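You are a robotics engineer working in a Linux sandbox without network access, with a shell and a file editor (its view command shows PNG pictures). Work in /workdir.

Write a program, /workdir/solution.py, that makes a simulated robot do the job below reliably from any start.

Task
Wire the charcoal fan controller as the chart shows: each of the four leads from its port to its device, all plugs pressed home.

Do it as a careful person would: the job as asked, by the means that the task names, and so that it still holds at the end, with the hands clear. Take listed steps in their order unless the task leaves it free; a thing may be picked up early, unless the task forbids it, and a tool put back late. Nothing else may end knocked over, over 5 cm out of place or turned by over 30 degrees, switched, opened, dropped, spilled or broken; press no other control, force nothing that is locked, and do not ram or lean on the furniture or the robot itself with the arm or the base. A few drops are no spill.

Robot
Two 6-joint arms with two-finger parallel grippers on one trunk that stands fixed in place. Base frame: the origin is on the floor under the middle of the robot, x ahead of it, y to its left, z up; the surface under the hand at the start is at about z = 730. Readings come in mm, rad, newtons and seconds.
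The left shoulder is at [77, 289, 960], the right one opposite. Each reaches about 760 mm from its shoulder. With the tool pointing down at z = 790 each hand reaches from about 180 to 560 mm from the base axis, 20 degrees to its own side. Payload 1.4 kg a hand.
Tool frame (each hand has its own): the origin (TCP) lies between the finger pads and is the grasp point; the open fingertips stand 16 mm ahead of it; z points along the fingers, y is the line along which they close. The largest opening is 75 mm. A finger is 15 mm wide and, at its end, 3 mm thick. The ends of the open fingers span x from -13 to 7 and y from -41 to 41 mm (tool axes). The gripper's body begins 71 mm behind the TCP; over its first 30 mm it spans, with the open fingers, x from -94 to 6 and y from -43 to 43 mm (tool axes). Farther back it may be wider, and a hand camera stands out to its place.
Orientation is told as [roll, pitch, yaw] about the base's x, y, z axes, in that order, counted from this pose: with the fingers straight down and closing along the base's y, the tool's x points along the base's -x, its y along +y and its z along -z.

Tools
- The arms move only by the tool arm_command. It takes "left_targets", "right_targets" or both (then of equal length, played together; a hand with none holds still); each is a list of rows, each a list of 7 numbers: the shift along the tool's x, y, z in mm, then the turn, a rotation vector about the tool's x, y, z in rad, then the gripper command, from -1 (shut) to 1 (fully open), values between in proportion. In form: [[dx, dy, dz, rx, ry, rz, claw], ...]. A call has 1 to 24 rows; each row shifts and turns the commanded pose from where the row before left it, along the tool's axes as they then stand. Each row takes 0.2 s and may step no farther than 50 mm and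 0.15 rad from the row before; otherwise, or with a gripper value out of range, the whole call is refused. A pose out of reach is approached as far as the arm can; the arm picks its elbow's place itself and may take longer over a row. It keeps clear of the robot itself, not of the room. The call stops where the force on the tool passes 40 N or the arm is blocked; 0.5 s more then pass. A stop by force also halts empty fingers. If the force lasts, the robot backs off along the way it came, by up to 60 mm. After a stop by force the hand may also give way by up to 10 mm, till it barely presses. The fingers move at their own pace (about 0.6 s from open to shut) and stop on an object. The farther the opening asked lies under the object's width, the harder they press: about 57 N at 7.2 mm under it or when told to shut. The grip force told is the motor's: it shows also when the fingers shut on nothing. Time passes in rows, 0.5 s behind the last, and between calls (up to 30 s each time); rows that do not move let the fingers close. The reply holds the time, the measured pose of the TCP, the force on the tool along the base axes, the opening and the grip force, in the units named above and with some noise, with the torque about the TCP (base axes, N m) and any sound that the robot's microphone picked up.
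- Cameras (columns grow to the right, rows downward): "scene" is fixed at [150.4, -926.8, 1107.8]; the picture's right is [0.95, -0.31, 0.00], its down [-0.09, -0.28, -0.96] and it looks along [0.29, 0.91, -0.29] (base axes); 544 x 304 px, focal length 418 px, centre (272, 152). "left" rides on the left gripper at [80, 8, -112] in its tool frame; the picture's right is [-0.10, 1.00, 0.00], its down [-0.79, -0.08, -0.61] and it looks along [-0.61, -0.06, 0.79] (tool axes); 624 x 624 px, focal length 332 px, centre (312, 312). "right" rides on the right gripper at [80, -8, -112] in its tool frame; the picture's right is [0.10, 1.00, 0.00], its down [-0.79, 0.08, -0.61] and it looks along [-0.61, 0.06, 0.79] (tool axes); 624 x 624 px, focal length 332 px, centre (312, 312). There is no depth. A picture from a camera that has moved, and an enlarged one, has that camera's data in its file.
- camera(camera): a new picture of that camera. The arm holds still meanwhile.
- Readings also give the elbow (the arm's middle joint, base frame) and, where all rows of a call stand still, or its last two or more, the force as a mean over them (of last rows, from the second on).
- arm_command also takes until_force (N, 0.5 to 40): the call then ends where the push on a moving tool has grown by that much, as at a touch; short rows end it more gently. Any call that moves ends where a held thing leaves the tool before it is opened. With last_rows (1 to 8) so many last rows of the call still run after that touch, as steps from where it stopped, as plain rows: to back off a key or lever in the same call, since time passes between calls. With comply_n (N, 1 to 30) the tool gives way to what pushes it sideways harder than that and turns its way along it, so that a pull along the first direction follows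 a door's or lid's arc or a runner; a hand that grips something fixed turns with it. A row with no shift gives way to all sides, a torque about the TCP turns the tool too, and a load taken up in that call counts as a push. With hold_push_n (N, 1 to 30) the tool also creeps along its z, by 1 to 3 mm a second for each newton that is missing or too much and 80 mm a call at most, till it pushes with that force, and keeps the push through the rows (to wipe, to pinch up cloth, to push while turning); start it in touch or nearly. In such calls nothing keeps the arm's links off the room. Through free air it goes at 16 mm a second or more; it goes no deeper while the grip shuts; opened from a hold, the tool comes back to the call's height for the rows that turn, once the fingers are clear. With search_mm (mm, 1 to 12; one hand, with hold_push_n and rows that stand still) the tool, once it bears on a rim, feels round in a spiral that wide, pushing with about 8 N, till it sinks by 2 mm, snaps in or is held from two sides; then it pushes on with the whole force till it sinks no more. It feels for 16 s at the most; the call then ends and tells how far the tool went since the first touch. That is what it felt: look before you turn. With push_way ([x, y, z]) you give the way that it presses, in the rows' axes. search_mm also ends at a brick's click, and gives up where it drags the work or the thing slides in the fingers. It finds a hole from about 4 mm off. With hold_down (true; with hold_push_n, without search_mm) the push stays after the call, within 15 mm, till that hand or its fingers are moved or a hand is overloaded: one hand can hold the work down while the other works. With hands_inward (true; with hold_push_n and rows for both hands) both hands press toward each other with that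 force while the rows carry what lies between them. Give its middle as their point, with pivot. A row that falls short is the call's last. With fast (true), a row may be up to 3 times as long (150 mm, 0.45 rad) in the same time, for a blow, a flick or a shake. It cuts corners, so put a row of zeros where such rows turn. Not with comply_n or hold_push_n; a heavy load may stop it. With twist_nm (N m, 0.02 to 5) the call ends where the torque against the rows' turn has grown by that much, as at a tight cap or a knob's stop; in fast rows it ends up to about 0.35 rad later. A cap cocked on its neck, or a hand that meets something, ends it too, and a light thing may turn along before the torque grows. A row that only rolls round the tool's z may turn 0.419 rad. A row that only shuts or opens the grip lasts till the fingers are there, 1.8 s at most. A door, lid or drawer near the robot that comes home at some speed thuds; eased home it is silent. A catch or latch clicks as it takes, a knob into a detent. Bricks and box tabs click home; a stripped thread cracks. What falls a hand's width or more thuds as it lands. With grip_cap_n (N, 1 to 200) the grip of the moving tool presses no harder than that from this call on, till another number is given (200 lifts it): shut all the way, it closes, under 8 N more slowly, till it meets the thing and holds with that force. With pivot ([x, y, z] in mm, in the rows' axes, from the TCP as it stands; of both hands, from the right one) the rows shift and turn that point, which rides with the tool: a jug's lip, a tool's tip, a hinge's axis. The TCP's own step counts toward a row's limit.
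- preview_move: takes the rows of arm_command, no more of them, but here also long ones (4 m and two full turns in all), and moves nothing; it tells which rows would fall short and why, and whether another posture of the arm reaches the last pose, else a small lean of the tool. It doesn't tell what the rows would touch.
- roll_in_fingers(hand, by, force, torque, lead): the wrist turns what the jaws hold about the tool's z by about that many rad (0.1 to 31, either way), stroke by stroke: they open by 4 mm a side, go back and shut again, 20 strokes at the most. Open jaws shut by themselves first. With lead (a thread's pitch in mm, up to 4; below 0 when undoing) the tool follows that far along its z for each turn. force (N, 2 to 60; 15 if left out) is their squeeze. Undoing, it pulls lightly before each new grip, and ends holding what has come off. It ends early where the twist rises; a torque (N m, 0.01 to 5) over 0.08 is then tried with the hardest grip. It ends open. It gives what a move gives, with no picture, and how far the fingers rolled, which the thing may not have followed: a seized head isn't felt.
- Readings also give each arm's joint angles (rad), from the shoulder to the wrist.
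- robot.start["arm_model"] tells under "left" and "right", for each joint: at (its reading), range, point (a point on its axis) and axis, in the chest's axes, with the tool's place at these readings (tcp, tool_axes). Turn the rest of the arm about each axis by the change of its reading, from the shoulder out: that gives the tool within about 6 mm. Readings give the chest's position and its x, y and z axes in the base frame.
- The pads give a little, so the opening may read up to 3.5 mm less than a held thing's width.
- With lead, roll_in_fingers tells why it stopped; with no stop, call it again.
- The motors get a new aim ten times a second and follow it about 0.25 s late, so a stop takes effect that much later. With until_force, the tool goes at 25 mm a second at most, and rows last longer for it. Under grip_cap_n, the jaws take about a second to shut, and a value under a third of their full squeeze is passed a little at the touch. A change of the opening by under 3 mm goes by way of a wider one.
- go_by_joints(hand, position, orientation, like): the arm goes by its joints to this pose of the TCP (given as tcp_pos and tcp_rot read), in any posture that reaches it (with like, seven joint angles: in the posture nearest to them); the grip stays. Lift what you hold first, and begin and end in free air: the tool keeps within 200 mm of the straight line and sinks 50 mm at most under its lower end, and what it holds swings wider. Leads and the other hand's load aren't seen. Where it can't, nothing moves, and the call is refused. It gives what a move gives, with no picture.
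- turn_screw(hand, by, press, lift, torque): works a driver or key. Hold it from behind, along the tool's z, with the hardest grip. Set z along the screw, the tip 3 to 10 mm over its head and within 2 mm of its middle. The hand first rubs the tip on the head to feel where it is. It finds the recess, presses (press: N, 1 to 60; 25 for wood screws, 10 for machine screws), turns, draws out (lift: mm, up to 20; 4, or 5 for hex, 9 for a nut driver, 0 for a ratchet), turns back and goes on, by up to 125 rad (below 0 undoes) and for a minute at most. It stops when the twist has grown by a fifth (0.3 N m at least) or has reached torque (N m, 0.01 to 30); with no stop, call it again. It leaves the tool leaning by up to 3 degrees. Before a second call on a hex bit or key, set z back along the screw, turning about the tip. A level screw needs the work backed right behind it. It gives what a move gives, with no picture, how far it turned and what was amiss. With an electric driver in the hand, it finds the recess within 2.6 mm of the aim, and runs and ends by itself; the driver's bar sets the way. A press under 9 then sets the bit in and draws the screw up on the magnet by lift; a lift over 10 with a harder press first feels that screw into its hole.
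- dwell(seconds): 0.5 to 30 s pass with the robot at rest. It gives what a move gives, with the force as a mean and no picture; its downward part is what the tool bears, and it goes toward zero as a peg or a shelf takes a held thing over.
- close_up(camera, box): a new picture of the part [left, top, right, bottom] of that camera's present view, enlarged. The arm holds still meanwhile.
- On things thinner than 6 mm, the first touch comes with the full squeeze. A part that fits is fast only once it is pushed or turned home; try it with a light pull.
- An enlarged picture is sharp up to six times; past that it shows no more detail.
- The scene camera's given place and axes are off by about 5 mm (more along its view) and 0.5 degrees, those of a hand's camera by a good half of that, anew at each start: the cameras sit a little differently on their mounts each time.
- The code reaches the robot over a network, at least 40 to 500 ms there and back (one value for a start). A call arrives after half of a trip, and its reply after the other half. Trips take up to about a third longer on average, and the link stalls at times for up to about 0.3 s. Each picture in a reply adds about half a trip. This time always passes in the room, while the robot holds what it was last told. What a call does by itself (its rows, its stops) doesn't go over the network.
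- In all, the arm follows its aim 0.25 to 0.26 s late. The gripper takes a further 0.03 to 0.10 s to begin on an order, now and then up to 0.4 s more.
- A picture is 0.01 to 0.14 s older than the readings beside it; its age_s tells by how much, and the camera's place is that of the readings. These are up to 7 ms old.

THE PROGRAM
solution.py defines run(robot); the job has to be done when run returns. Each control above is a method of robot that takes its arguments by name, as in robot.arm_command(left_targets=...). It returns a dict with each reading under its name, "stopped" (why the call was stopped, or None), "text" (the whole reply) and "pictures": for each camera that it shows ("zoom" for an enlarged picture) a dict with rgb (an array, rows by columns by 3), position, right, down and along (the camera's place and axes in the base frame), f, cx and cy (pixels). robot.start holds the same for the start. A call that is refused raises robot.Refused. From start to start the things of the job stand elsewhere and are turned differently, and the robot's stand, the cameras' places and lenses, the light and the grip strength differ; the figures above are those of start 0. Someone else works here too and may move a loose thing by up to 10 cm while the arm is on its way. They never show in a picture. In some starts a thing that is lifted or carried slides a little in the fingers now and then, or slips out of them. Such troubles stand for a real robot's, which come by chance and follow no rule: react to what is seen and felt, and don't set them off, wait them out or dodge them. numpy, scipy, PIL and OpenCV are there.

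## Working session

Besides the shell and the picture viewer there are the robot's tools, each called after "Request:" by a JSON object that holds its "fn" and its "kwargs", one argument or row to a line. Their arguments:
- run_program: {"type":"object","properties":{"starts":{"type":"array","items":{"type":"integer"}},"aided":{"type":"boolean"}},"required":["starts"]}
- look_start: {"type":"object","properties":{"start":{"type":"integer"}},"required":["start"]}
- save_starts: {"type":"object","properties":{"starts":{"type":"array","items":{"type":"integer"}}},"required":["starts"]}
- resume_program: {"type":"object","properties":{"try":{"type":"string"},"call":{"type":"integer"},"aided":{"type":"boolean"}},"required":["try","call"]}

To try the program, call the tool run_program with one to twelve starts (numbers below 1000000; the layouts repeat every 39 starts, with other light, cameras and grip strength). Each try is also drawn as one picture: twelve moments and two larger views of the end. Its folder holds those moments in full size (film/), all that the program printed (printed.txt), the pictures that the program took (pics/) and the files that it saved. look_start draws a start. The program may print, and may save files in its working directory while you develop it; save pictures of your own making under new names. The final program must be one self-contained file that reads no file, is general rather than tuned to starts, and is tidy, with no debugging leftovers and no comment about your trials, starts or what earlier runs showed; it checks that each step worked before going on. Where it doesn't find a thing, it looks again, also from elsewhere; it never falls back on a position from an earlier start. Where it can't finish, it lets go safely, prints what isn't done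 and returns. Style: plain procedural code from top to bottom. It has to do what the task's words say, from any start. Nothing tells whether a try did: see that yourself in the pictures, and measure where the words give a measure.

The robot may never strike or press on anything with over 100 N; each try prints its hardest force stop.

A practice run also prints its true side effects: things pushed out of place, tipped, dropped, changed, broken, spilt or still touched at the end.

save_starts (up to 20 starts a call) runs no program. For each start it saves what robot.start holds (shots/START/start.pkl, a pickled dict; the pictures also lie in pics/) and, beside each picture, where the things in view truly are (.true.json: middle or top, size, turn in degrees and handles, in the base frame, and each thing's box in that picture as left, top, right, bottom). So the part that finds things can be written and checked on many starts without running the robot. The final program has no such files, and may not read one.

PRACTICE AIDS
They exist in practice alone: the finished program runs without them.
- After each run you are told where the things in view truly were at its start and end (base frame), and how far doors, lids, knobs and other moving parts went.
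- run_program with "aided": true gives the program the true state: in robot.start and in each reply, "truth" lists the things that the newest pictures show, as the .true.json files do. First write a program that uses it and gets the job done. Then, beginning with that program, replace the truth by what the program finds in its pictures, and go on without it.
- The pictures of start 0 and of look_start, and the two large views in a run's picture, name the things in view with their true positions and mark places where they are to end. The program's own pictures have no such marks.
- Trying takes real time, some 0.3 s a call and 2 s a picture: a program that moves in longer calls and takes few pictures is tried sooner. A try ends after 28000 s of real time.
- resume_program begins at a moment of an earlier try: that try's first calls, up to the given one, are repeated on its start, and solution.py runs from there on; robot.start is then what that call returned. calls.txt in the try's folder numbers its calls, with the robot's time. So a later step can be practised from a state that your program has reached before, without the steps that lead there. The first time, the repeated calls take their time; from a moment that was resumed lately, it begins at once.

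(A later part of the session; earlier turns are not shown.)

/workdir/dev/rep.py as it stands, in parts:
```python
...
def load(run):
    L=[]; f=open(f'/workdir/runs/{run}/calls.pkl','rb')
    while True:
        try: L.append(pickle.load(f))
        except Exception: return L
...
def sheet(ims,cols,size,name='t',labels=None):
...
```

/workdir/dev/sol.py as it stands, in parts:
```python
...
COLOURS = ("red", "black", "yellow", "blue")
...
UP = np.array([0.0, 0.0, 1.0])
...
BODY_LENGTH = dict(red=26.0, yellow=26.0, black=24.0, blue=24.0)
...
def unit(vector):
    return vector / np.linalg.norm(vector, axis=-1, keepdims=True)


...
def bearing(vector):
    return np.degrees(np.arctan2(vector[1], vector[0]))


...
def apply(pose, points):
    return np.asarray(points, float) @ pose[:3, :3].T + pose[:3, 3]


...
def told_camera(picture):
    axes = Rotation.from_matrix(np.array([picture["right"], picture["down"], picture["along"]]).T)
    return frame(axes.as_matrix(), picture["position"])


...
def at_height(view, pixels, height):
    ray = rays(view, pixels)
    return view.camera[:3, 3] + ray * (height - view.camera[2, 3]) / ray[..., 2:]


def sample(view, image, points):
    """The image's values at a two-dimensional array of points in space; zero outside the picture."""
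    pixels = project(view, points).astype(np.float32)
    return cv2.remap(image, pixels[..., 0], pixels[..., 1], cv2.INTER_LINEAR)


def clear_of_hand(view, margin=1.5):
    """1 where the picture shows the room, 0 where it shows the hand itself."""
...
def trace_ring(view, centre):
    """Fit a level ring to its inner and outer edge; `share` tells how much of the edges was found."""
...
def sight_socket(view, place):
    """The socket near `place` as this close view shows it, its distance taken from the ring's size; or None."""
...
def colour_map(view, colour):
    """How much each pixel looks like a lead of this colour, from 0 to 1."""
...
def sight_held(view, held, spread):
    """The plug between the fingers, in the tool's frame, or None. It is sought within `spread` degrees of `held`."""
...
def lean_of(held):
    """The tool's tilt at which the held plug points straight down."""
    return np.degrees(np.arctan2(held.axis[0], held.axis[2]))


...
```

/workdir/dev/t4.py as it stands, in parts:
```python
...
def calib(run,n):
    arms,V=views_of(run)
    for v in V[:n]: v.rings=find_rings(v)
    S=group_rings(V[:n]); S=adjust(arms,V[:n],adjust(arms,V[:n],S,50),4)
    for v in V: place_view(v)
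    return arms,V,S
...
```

View /workdir/view/t.png

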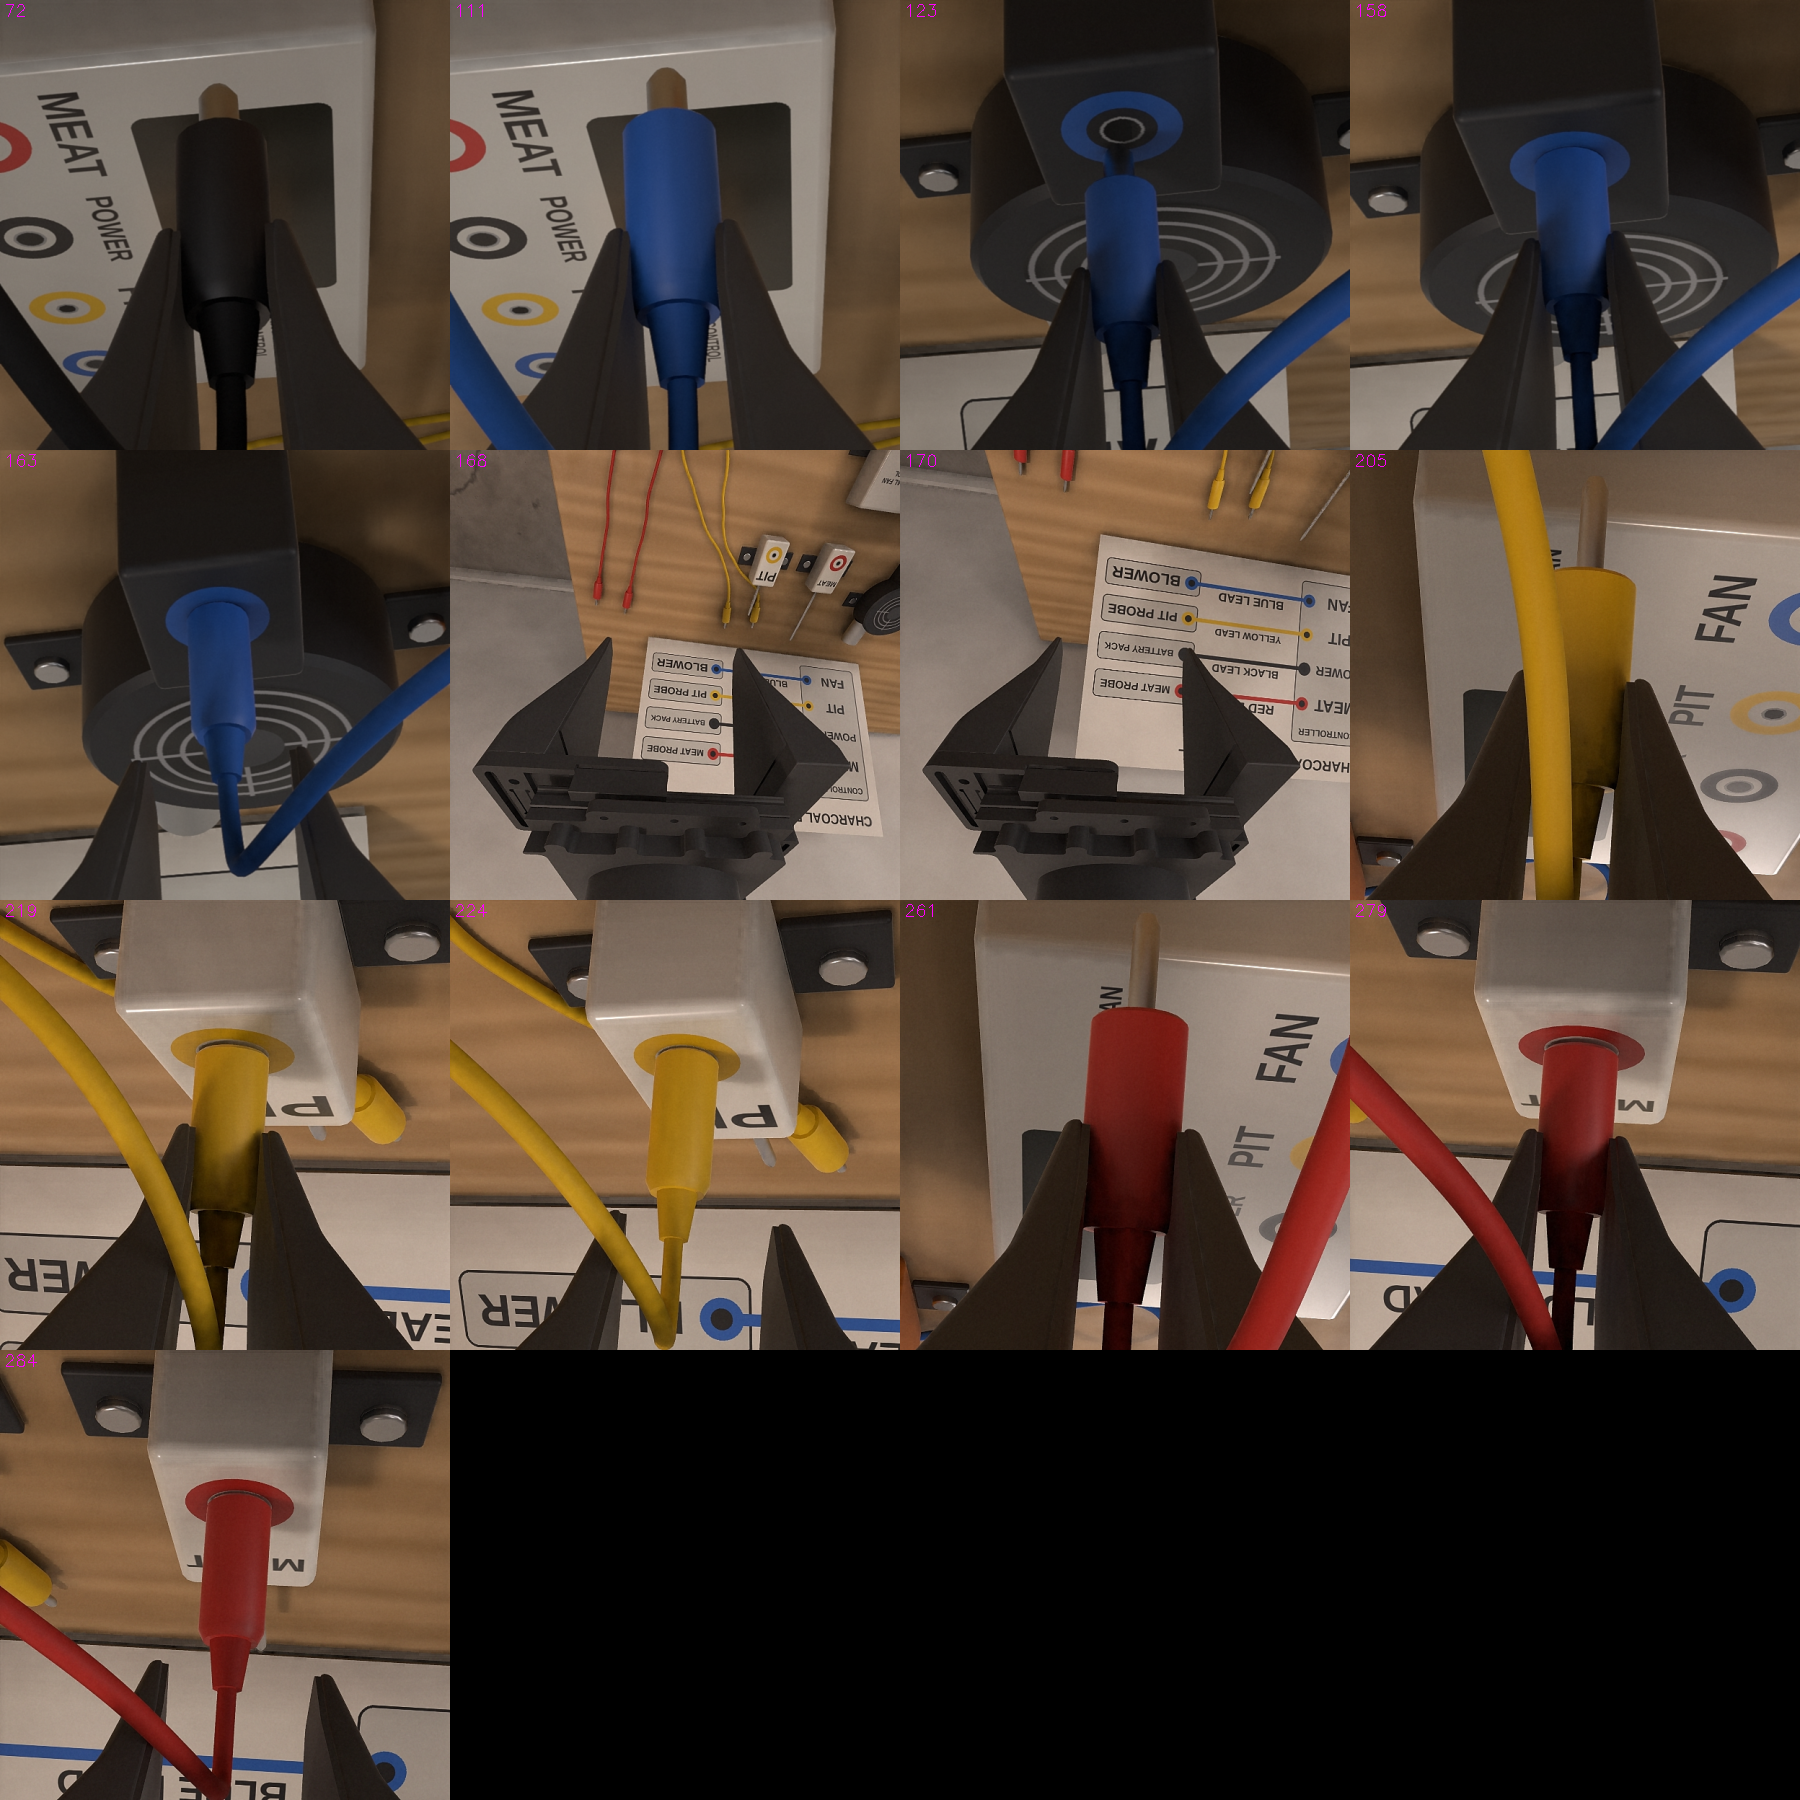

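```bash
cd /workdir/dev; cat > t8.py <<'E'
from t4 import *
arms,V,S=calib('020_start0',15)
W={v.call:v for v in V}
ims=[]
def rect(v,o,axis,lo,hi):
    eye=v.camera[:3,3]; ac=unit(np.cross(axis,o-eye))
    u,h=np.meshgrid(np.arange(-12,12,1/16),np.arange(hi,lo,-1/16))
    im=sample(v,v.rgb,o+u[...,None]*ac+h[...,None]*axis); im=(255*(im/255)**.6).astype(np.uint8).copy()
    for k in range(int(lo),int(hi)):
        y=int((hi-k)*16); cv2.line(im,(0,y),(60 if k%5==0 else 25,y),(255,255,255),1); cv2.line(im,(384,y),(384-(60 if k%5==0 else 25),y),(255,255,255),1)
        if k%5==0: cv2.putText(im,str(k),(4,y-2),0,.4,(0,255,0),1)
    for x in (-6,6): im[::6,int((x+12)*16)]=(0,255,0)
    return im
for c,i in (('blue',163),('yellow',224),('red',284)):
    v=W[i]; s=sight_socket(v,S[c,'device']); r=trace_ring(v,s); print(c,s,S[c,'device'],r.share,r.scale)
    ims.append(rect(v,s,UP,-18,42))
for c,i in (('blue',111),('red',261)):
    v=W[i]; h=SimpleNamespace(colour=c,rear=np.array([-2,0,7.]),axis=np.array([.57,0,.82])); h=sight_held(v,h,15); print(h.rear,lean_of(h))
    ims.append(rect(v,apply(v.tool,h.rear+h.axis*BODY_LENGTH[c]),-v.tool[:3,:3]@h.axis,-18,42))
sheet(ims,5,960)
for v in V[:15]:
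    pass
E
OMP_NUM_THREADS=1 python t8.py
```

```text
Traceback (most recent call last):
  File "/workdir/dev/t8.py", line 15, in <module>
    v=W[i]; s=sight_socket(v,S[c,'device']); r=trace_ring(v,s); print(c,s,S[c,'device'],r.share,r.scale)
                                               ~~~~~~~~~~^^^^^
  File "/workdir/dev/sol.py", line 346, in trace_ring
    polar = sample(view, view.rgb, centre + spokes[:, None] * radii[:, None] * scale)
                                   ~~~~~~~^~~~~~~~~~~~~~~~~~~~~~~~~~~~~~~~~~~~~~~~~~
TypeError: unsupported operand type(s) for +: 'NoneType' and 'float'
```

```bash
cd /workdir/dev; python - <<'E'
s=open('t8.py').read()
s=s.replace("v=W[i]; s=sight_socket(v,S[c,'device']); r=trace_ring(v,s); print(c,s,S[c,'device'],r.share,r.scale)","v=W[i]; s=outer(v,S[c,'device'],c); print(c,s,S[c,'device'])")
s=s.replace("for c,i in (('blue',163)","""def outer(v,c0,col):
    like=colour_map(v,col); eye=v.camera[:3,3]; b=np.radians(bearing(eye-c0))
    an=b+np.radians(np.linspace(-115,115,60)); sp=np.stack([np.cos(an),np.sin(an),0*an],-1); c=c0.copy(); R=10.55
    for it in range(4):
        rr=np.arange(-3,3,.05)+R; pol=sample(v,cv2.GaussianBlur(v.rgb,(0,0),1),c+sp[:,None]*rr[:,None]); lk=sample(v,like,c+sp[:,None]*rr[:,None])
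        g=np.linalg.norm(np.gradient(pol,axis=1),axis=-1)[:,10:-10]*np.clip(lk[:,:-20]-lk[:,20:],0,1); e=rr[10:-10][g.argmax(1)]
        A=np.c_[sp[:,:2],np.ones(60)]; w=np.ones(60)
        for _ in range(8):
            f=np.linalg.lstsq(A*w[:,None],e*w,rcond=None)[0]; w=1/(1+((e-A@f)/.2)**2)
        c=c+[f[0],f[1],0]; R=f[2]
    print(R,np.median(abs(e-A@f))); return eye+(c-eye)*10.55/R
for c,i in (('blue',163)""")
open('t8.py','w').write(s)
E
OMP_NUM_THREADS=1 python t8.py
```

```text
10.764794278509017 0.04399437897613989
blue [428.6  23.2 768.2] [430.7  23.3 766. ]
10.632894312940762 0.04145659131109625
yellow [ 427.8 -192.7  760.7] [ 428.5 -193.2  760. ]
10.704971312220595 0.040418700690946
red [ 428.8 -101.6  761.2] [ 429.4 -102.6  760. ]
[-0.1  0.3  6.1] 31.75534383969095
[-3.9  0.2  5.7] 44.53383966706222
```

View /workdir/view/t.png

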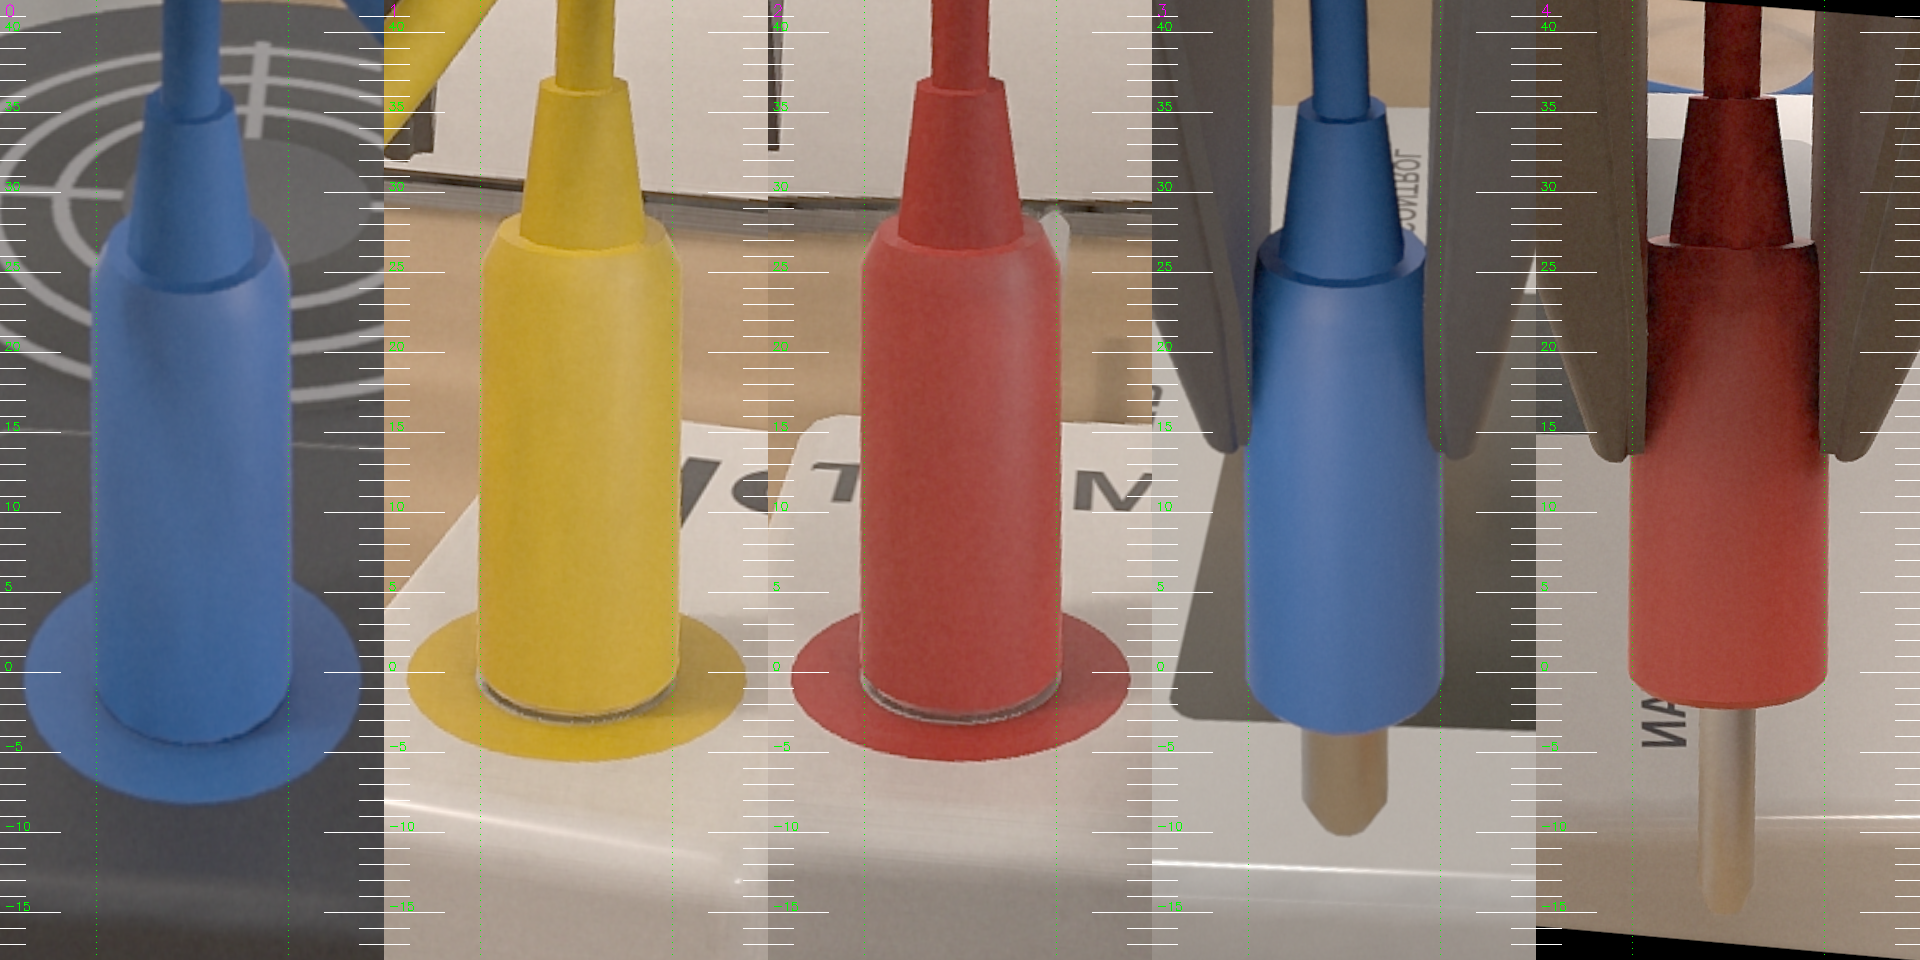

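```bash
cd /workdir/dev; cat > t9.py <<'E'
import json,glob,numpy as np,cv2
im=np.full((1000,1500,3),255,np.uint8)
def px(p): return (int(750-p[1]*1.0),int(500-p[0]*1.0))
C=dict(red=(0,0,255),black=(0,0,0),yellow=(0,190,220),blue=(255,80,0)); out=[]
for s in range(39):
    T={}
    for f in glob.glob(f'/workdir/shots/{s}/pics/*.true.json')+glob.glob(f'/workdir/shots/{s}/*.true.json'):
        J=json.load(open(f)); J=J if isinstance(J,list) else J.get('things',J)
        for t in J: T[t['name'],tuple(t['centre'])]=t
    ch=[t for t in T.values() if t['name']=='wiring chart']
    if not ch: print(s,'nochart'); continue
    ch=ch[0]; a=np.radians(ch['yaw']+90); R=np.array([[np.cos(a),np.sin(a)],[-np.sin(a),np.cos(a)]]); o=np.array(ch['centre'][:2])
    loc=lambda p:R@(np.array(p[:2])-o)+[200,-120]
    out.append((s,*o.astype(int),int(ch['yaw']+90)))
    cv2.circle(im,px(loc([77,289])),4,(0,150,0),-1); cv2.circle(im,px(loc([77,-289])),4,(0,150,0),-1)
    for t in T.values():
        if t['name'].endswith('plug'):
            b=np.radians(t['yaw']+90); d=np.array([np.cos(b),np.sin(b)])*23; c=np.array(t['centre'][:2])
            cv2.arrowedLine(im,px(loc(c-d)),px(loc(c+d)),C[t['name'].split()[0]],2,tipLength=.25)
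        elif not t['name'].endswith('lead') and 'size' in t:
            b=np.radians(t['yaw']); u=np.array([np.cos(b),np.sin(b)]); w=np.array([-u[1],u[0]]); c=np.array(t['centre'][:2])
            cv2.polylines(im,[np.array([px(loc(c+u*i*t['size'][0]/2+w*j*t['size'][1]/2)) for i,j in((1,1),(1,-1),(-1,-1),(-1,1))])],True,(150,150,150),1)
print(out)
cv2.imwrite('/workdir/view/t.png',im[100:950])
E
python t9.py
```

```text
1 nochart
2 nochart
3 nochart
4 nochart
5 nochart
7 nochart
8 nochart
9 nochart
10 nochart
11 nochart
12 nochart
13 nochart
14 nochart
15 nochart
16 nochart
17 nochart
18 nochart
19 nochart
20 nochart
21 nochart
22 nochart
23 nochart
24 nochart
26 nochart
28 nochart
30 nochart
31 nochart
32 nochart
33 nochart
34 nochart
35 nochart
36 nochart
37 nochart
38 nochart
[(0, np.int64(702), np.int64(-148), -2), (6, np.int64(691), np.int64(-73), -1), (25, np.int64(761), np.int64(90), 1), (27, np.int64(679), np.int64(-30), -4), (29, np.int64(752), np.int64(-48), 0)]
```

```bash
cd /workdir/dev; cat > t9.py <<'E'
from t4 import *
ims=[]
for run,n in (('020_start0',15),('017_start25',12),('017_start1',14)):
    arms,V,S=calib(run,n); P=np.array([S[c,'port'] for c in COLOURS]); o=P.mean(0); ey=unit(P[0]-P[3]); ex=np.cross(ey,UP); table=o[2]-36
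    print(run,o,bearing(ex),[np.array([ex,ey,UP])@(S[c,'device']-o) for c in COLOURS])
    x,y=np.meshgrid(np.arange(520,-170,-1.25),np.arange(620,-560,-1.25),indexing='ij'); pts=o+x[...,None]*ex+y[...,None]*ey-UP*36
    best=np.zeros(x.shape); im=np.zeros(x.shape+(3,),np.float32)
    for v in V:
        if v.box or (run[:3]=='020' and v.call>38 and v.call not in(168,170)): continue
        d=pts-v.camera[:3,3]; w=sample(v,clear_of_hand(v),pts)*(-d[...,2]/np.linalg.norm(d,axis=-1))*(d@v.camera[:3,2]>0)
        m=w>best+.02; im[m]=sample(v,v.rgb,pts)[m]; best[m]=w[m]
    im=(255*(im/255)**.7).astype(np.uint8)
    im[(np.abs((x+50)%100-50)<.7)&(np.abs(y)%10<2)]=(0,255,0); im[(np.abs((y+50)%100-50)<.7)&(np.abs(x)%10<2)]=(0,255,0)
    ims.append(im)
sheet(ims,2,944)
E
OMP_NUM_THREADS=1 python t9.py
```

```text
020_start0 [284.2 -30.6 767.3] -0.5706441371577033 [array([145.9, -70.6,  -7.3]), array([146. , 171.1,   2.7]), array([ 145.9, -161.2,   -7.2]), array([146. ,  55.3,  -1.2])]
017_start25 [337.3  75.3 765.4] 0.22981314078685877 [array([144.5, -69.6,  -6.3]), array([144.5, 169.7,   3.8]), array([ 144.4, -159.4,   -6.3]), array([144.5,  54.9,  -0.3])]
017_start1 [290.3 -76.4 763.1] -0.23921943654862052 [array([145.6, -70.4,  -6.8]), array([145.7, 170.6,   3.1]), array([ 145.6, -161. ,   -6.7]), array([145.6,  55.1,  -0.8])]
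```

View /workdir/view/t.png

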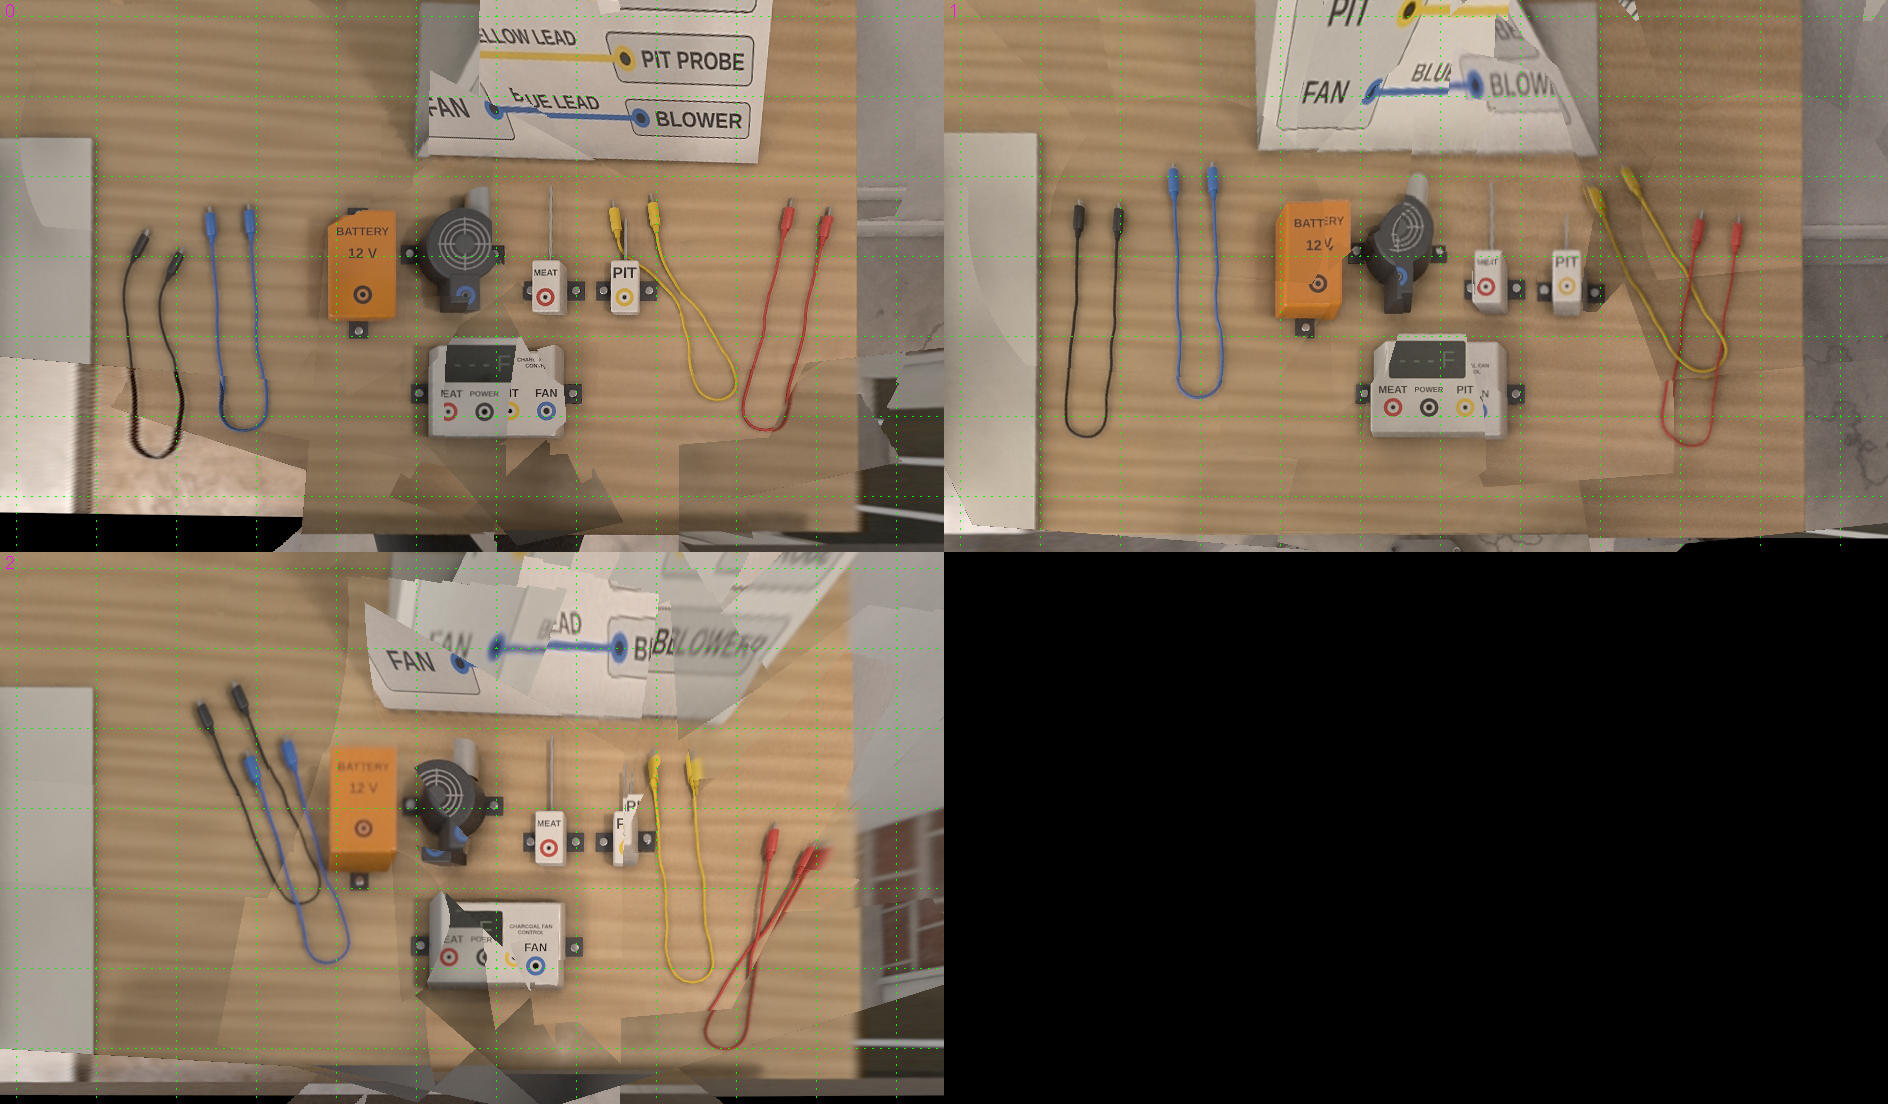

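```bash
cd /workdir/dev; cat > t10.py <<'E'
from rep import *
out=[]
for s in range(39):
    st=pickle.load(open(f'/workdir/shots/{s}/start.pkl','rb')); p=st['pictures']['scene']
    v=SimpleNamespace(camera=told_camera(p),f=p['f'],centre=np.array([p['cx'],p['cy']])-.5,rgb=p['rgb'].astype(np.float32))
    r,g,b=np.moveaxis(v.rgb+2,-1,0); m=((r/g>1.65)&(g/b>1.9)&(r>50)).astype(np.uint8); m=cv2.morphologyEx(m,cv2.MORPH_OPEN,np.ones((3,3)))
    n,lab,stt,cen=cv2.connectedComponentsWithStats(m)
    if n<2: out.append(f'{s}:?'); continue
    k=1+stt[1:,4].argmax(); P=at_height(v,cen[k],760)-[186,170,0]
    out.append(f'{s}:({P[0]:.0f},{P[1]:.0f})')
print(' '.join(out))
E
python t10.py
```

```text
0:(262,-76) 1:(243,-128) 2:(253,-119) 3:(288,64) 4:(255,-107) 5:(329,17) 6:(225,-60) 7:(309,-39) 8:(361,63) 9:(292,76) 10:(273,25) 11:(290,-83) 12:(337,-54) 13:(378,-73) 14:(259,-28) 15:(259,-87) 16:(318,-45) 17:(376,-17) 18:(404,68) 19:(287,56) 20:(361,7) 21:(296,-82) 22:(107,581) 23:(330,55) 24:(312,-10) 25:(307,17) 26:(266,-116) 27:(235,16) 28:(325,11) 29:(298,-33) 30:(269,-80) 31:(378,10) 32:(298,-84) 33:(254,-40) 34:(281,-84) 35:(413,55) 36:(366,29) 37:(275,-25) 38:(255,128)
```

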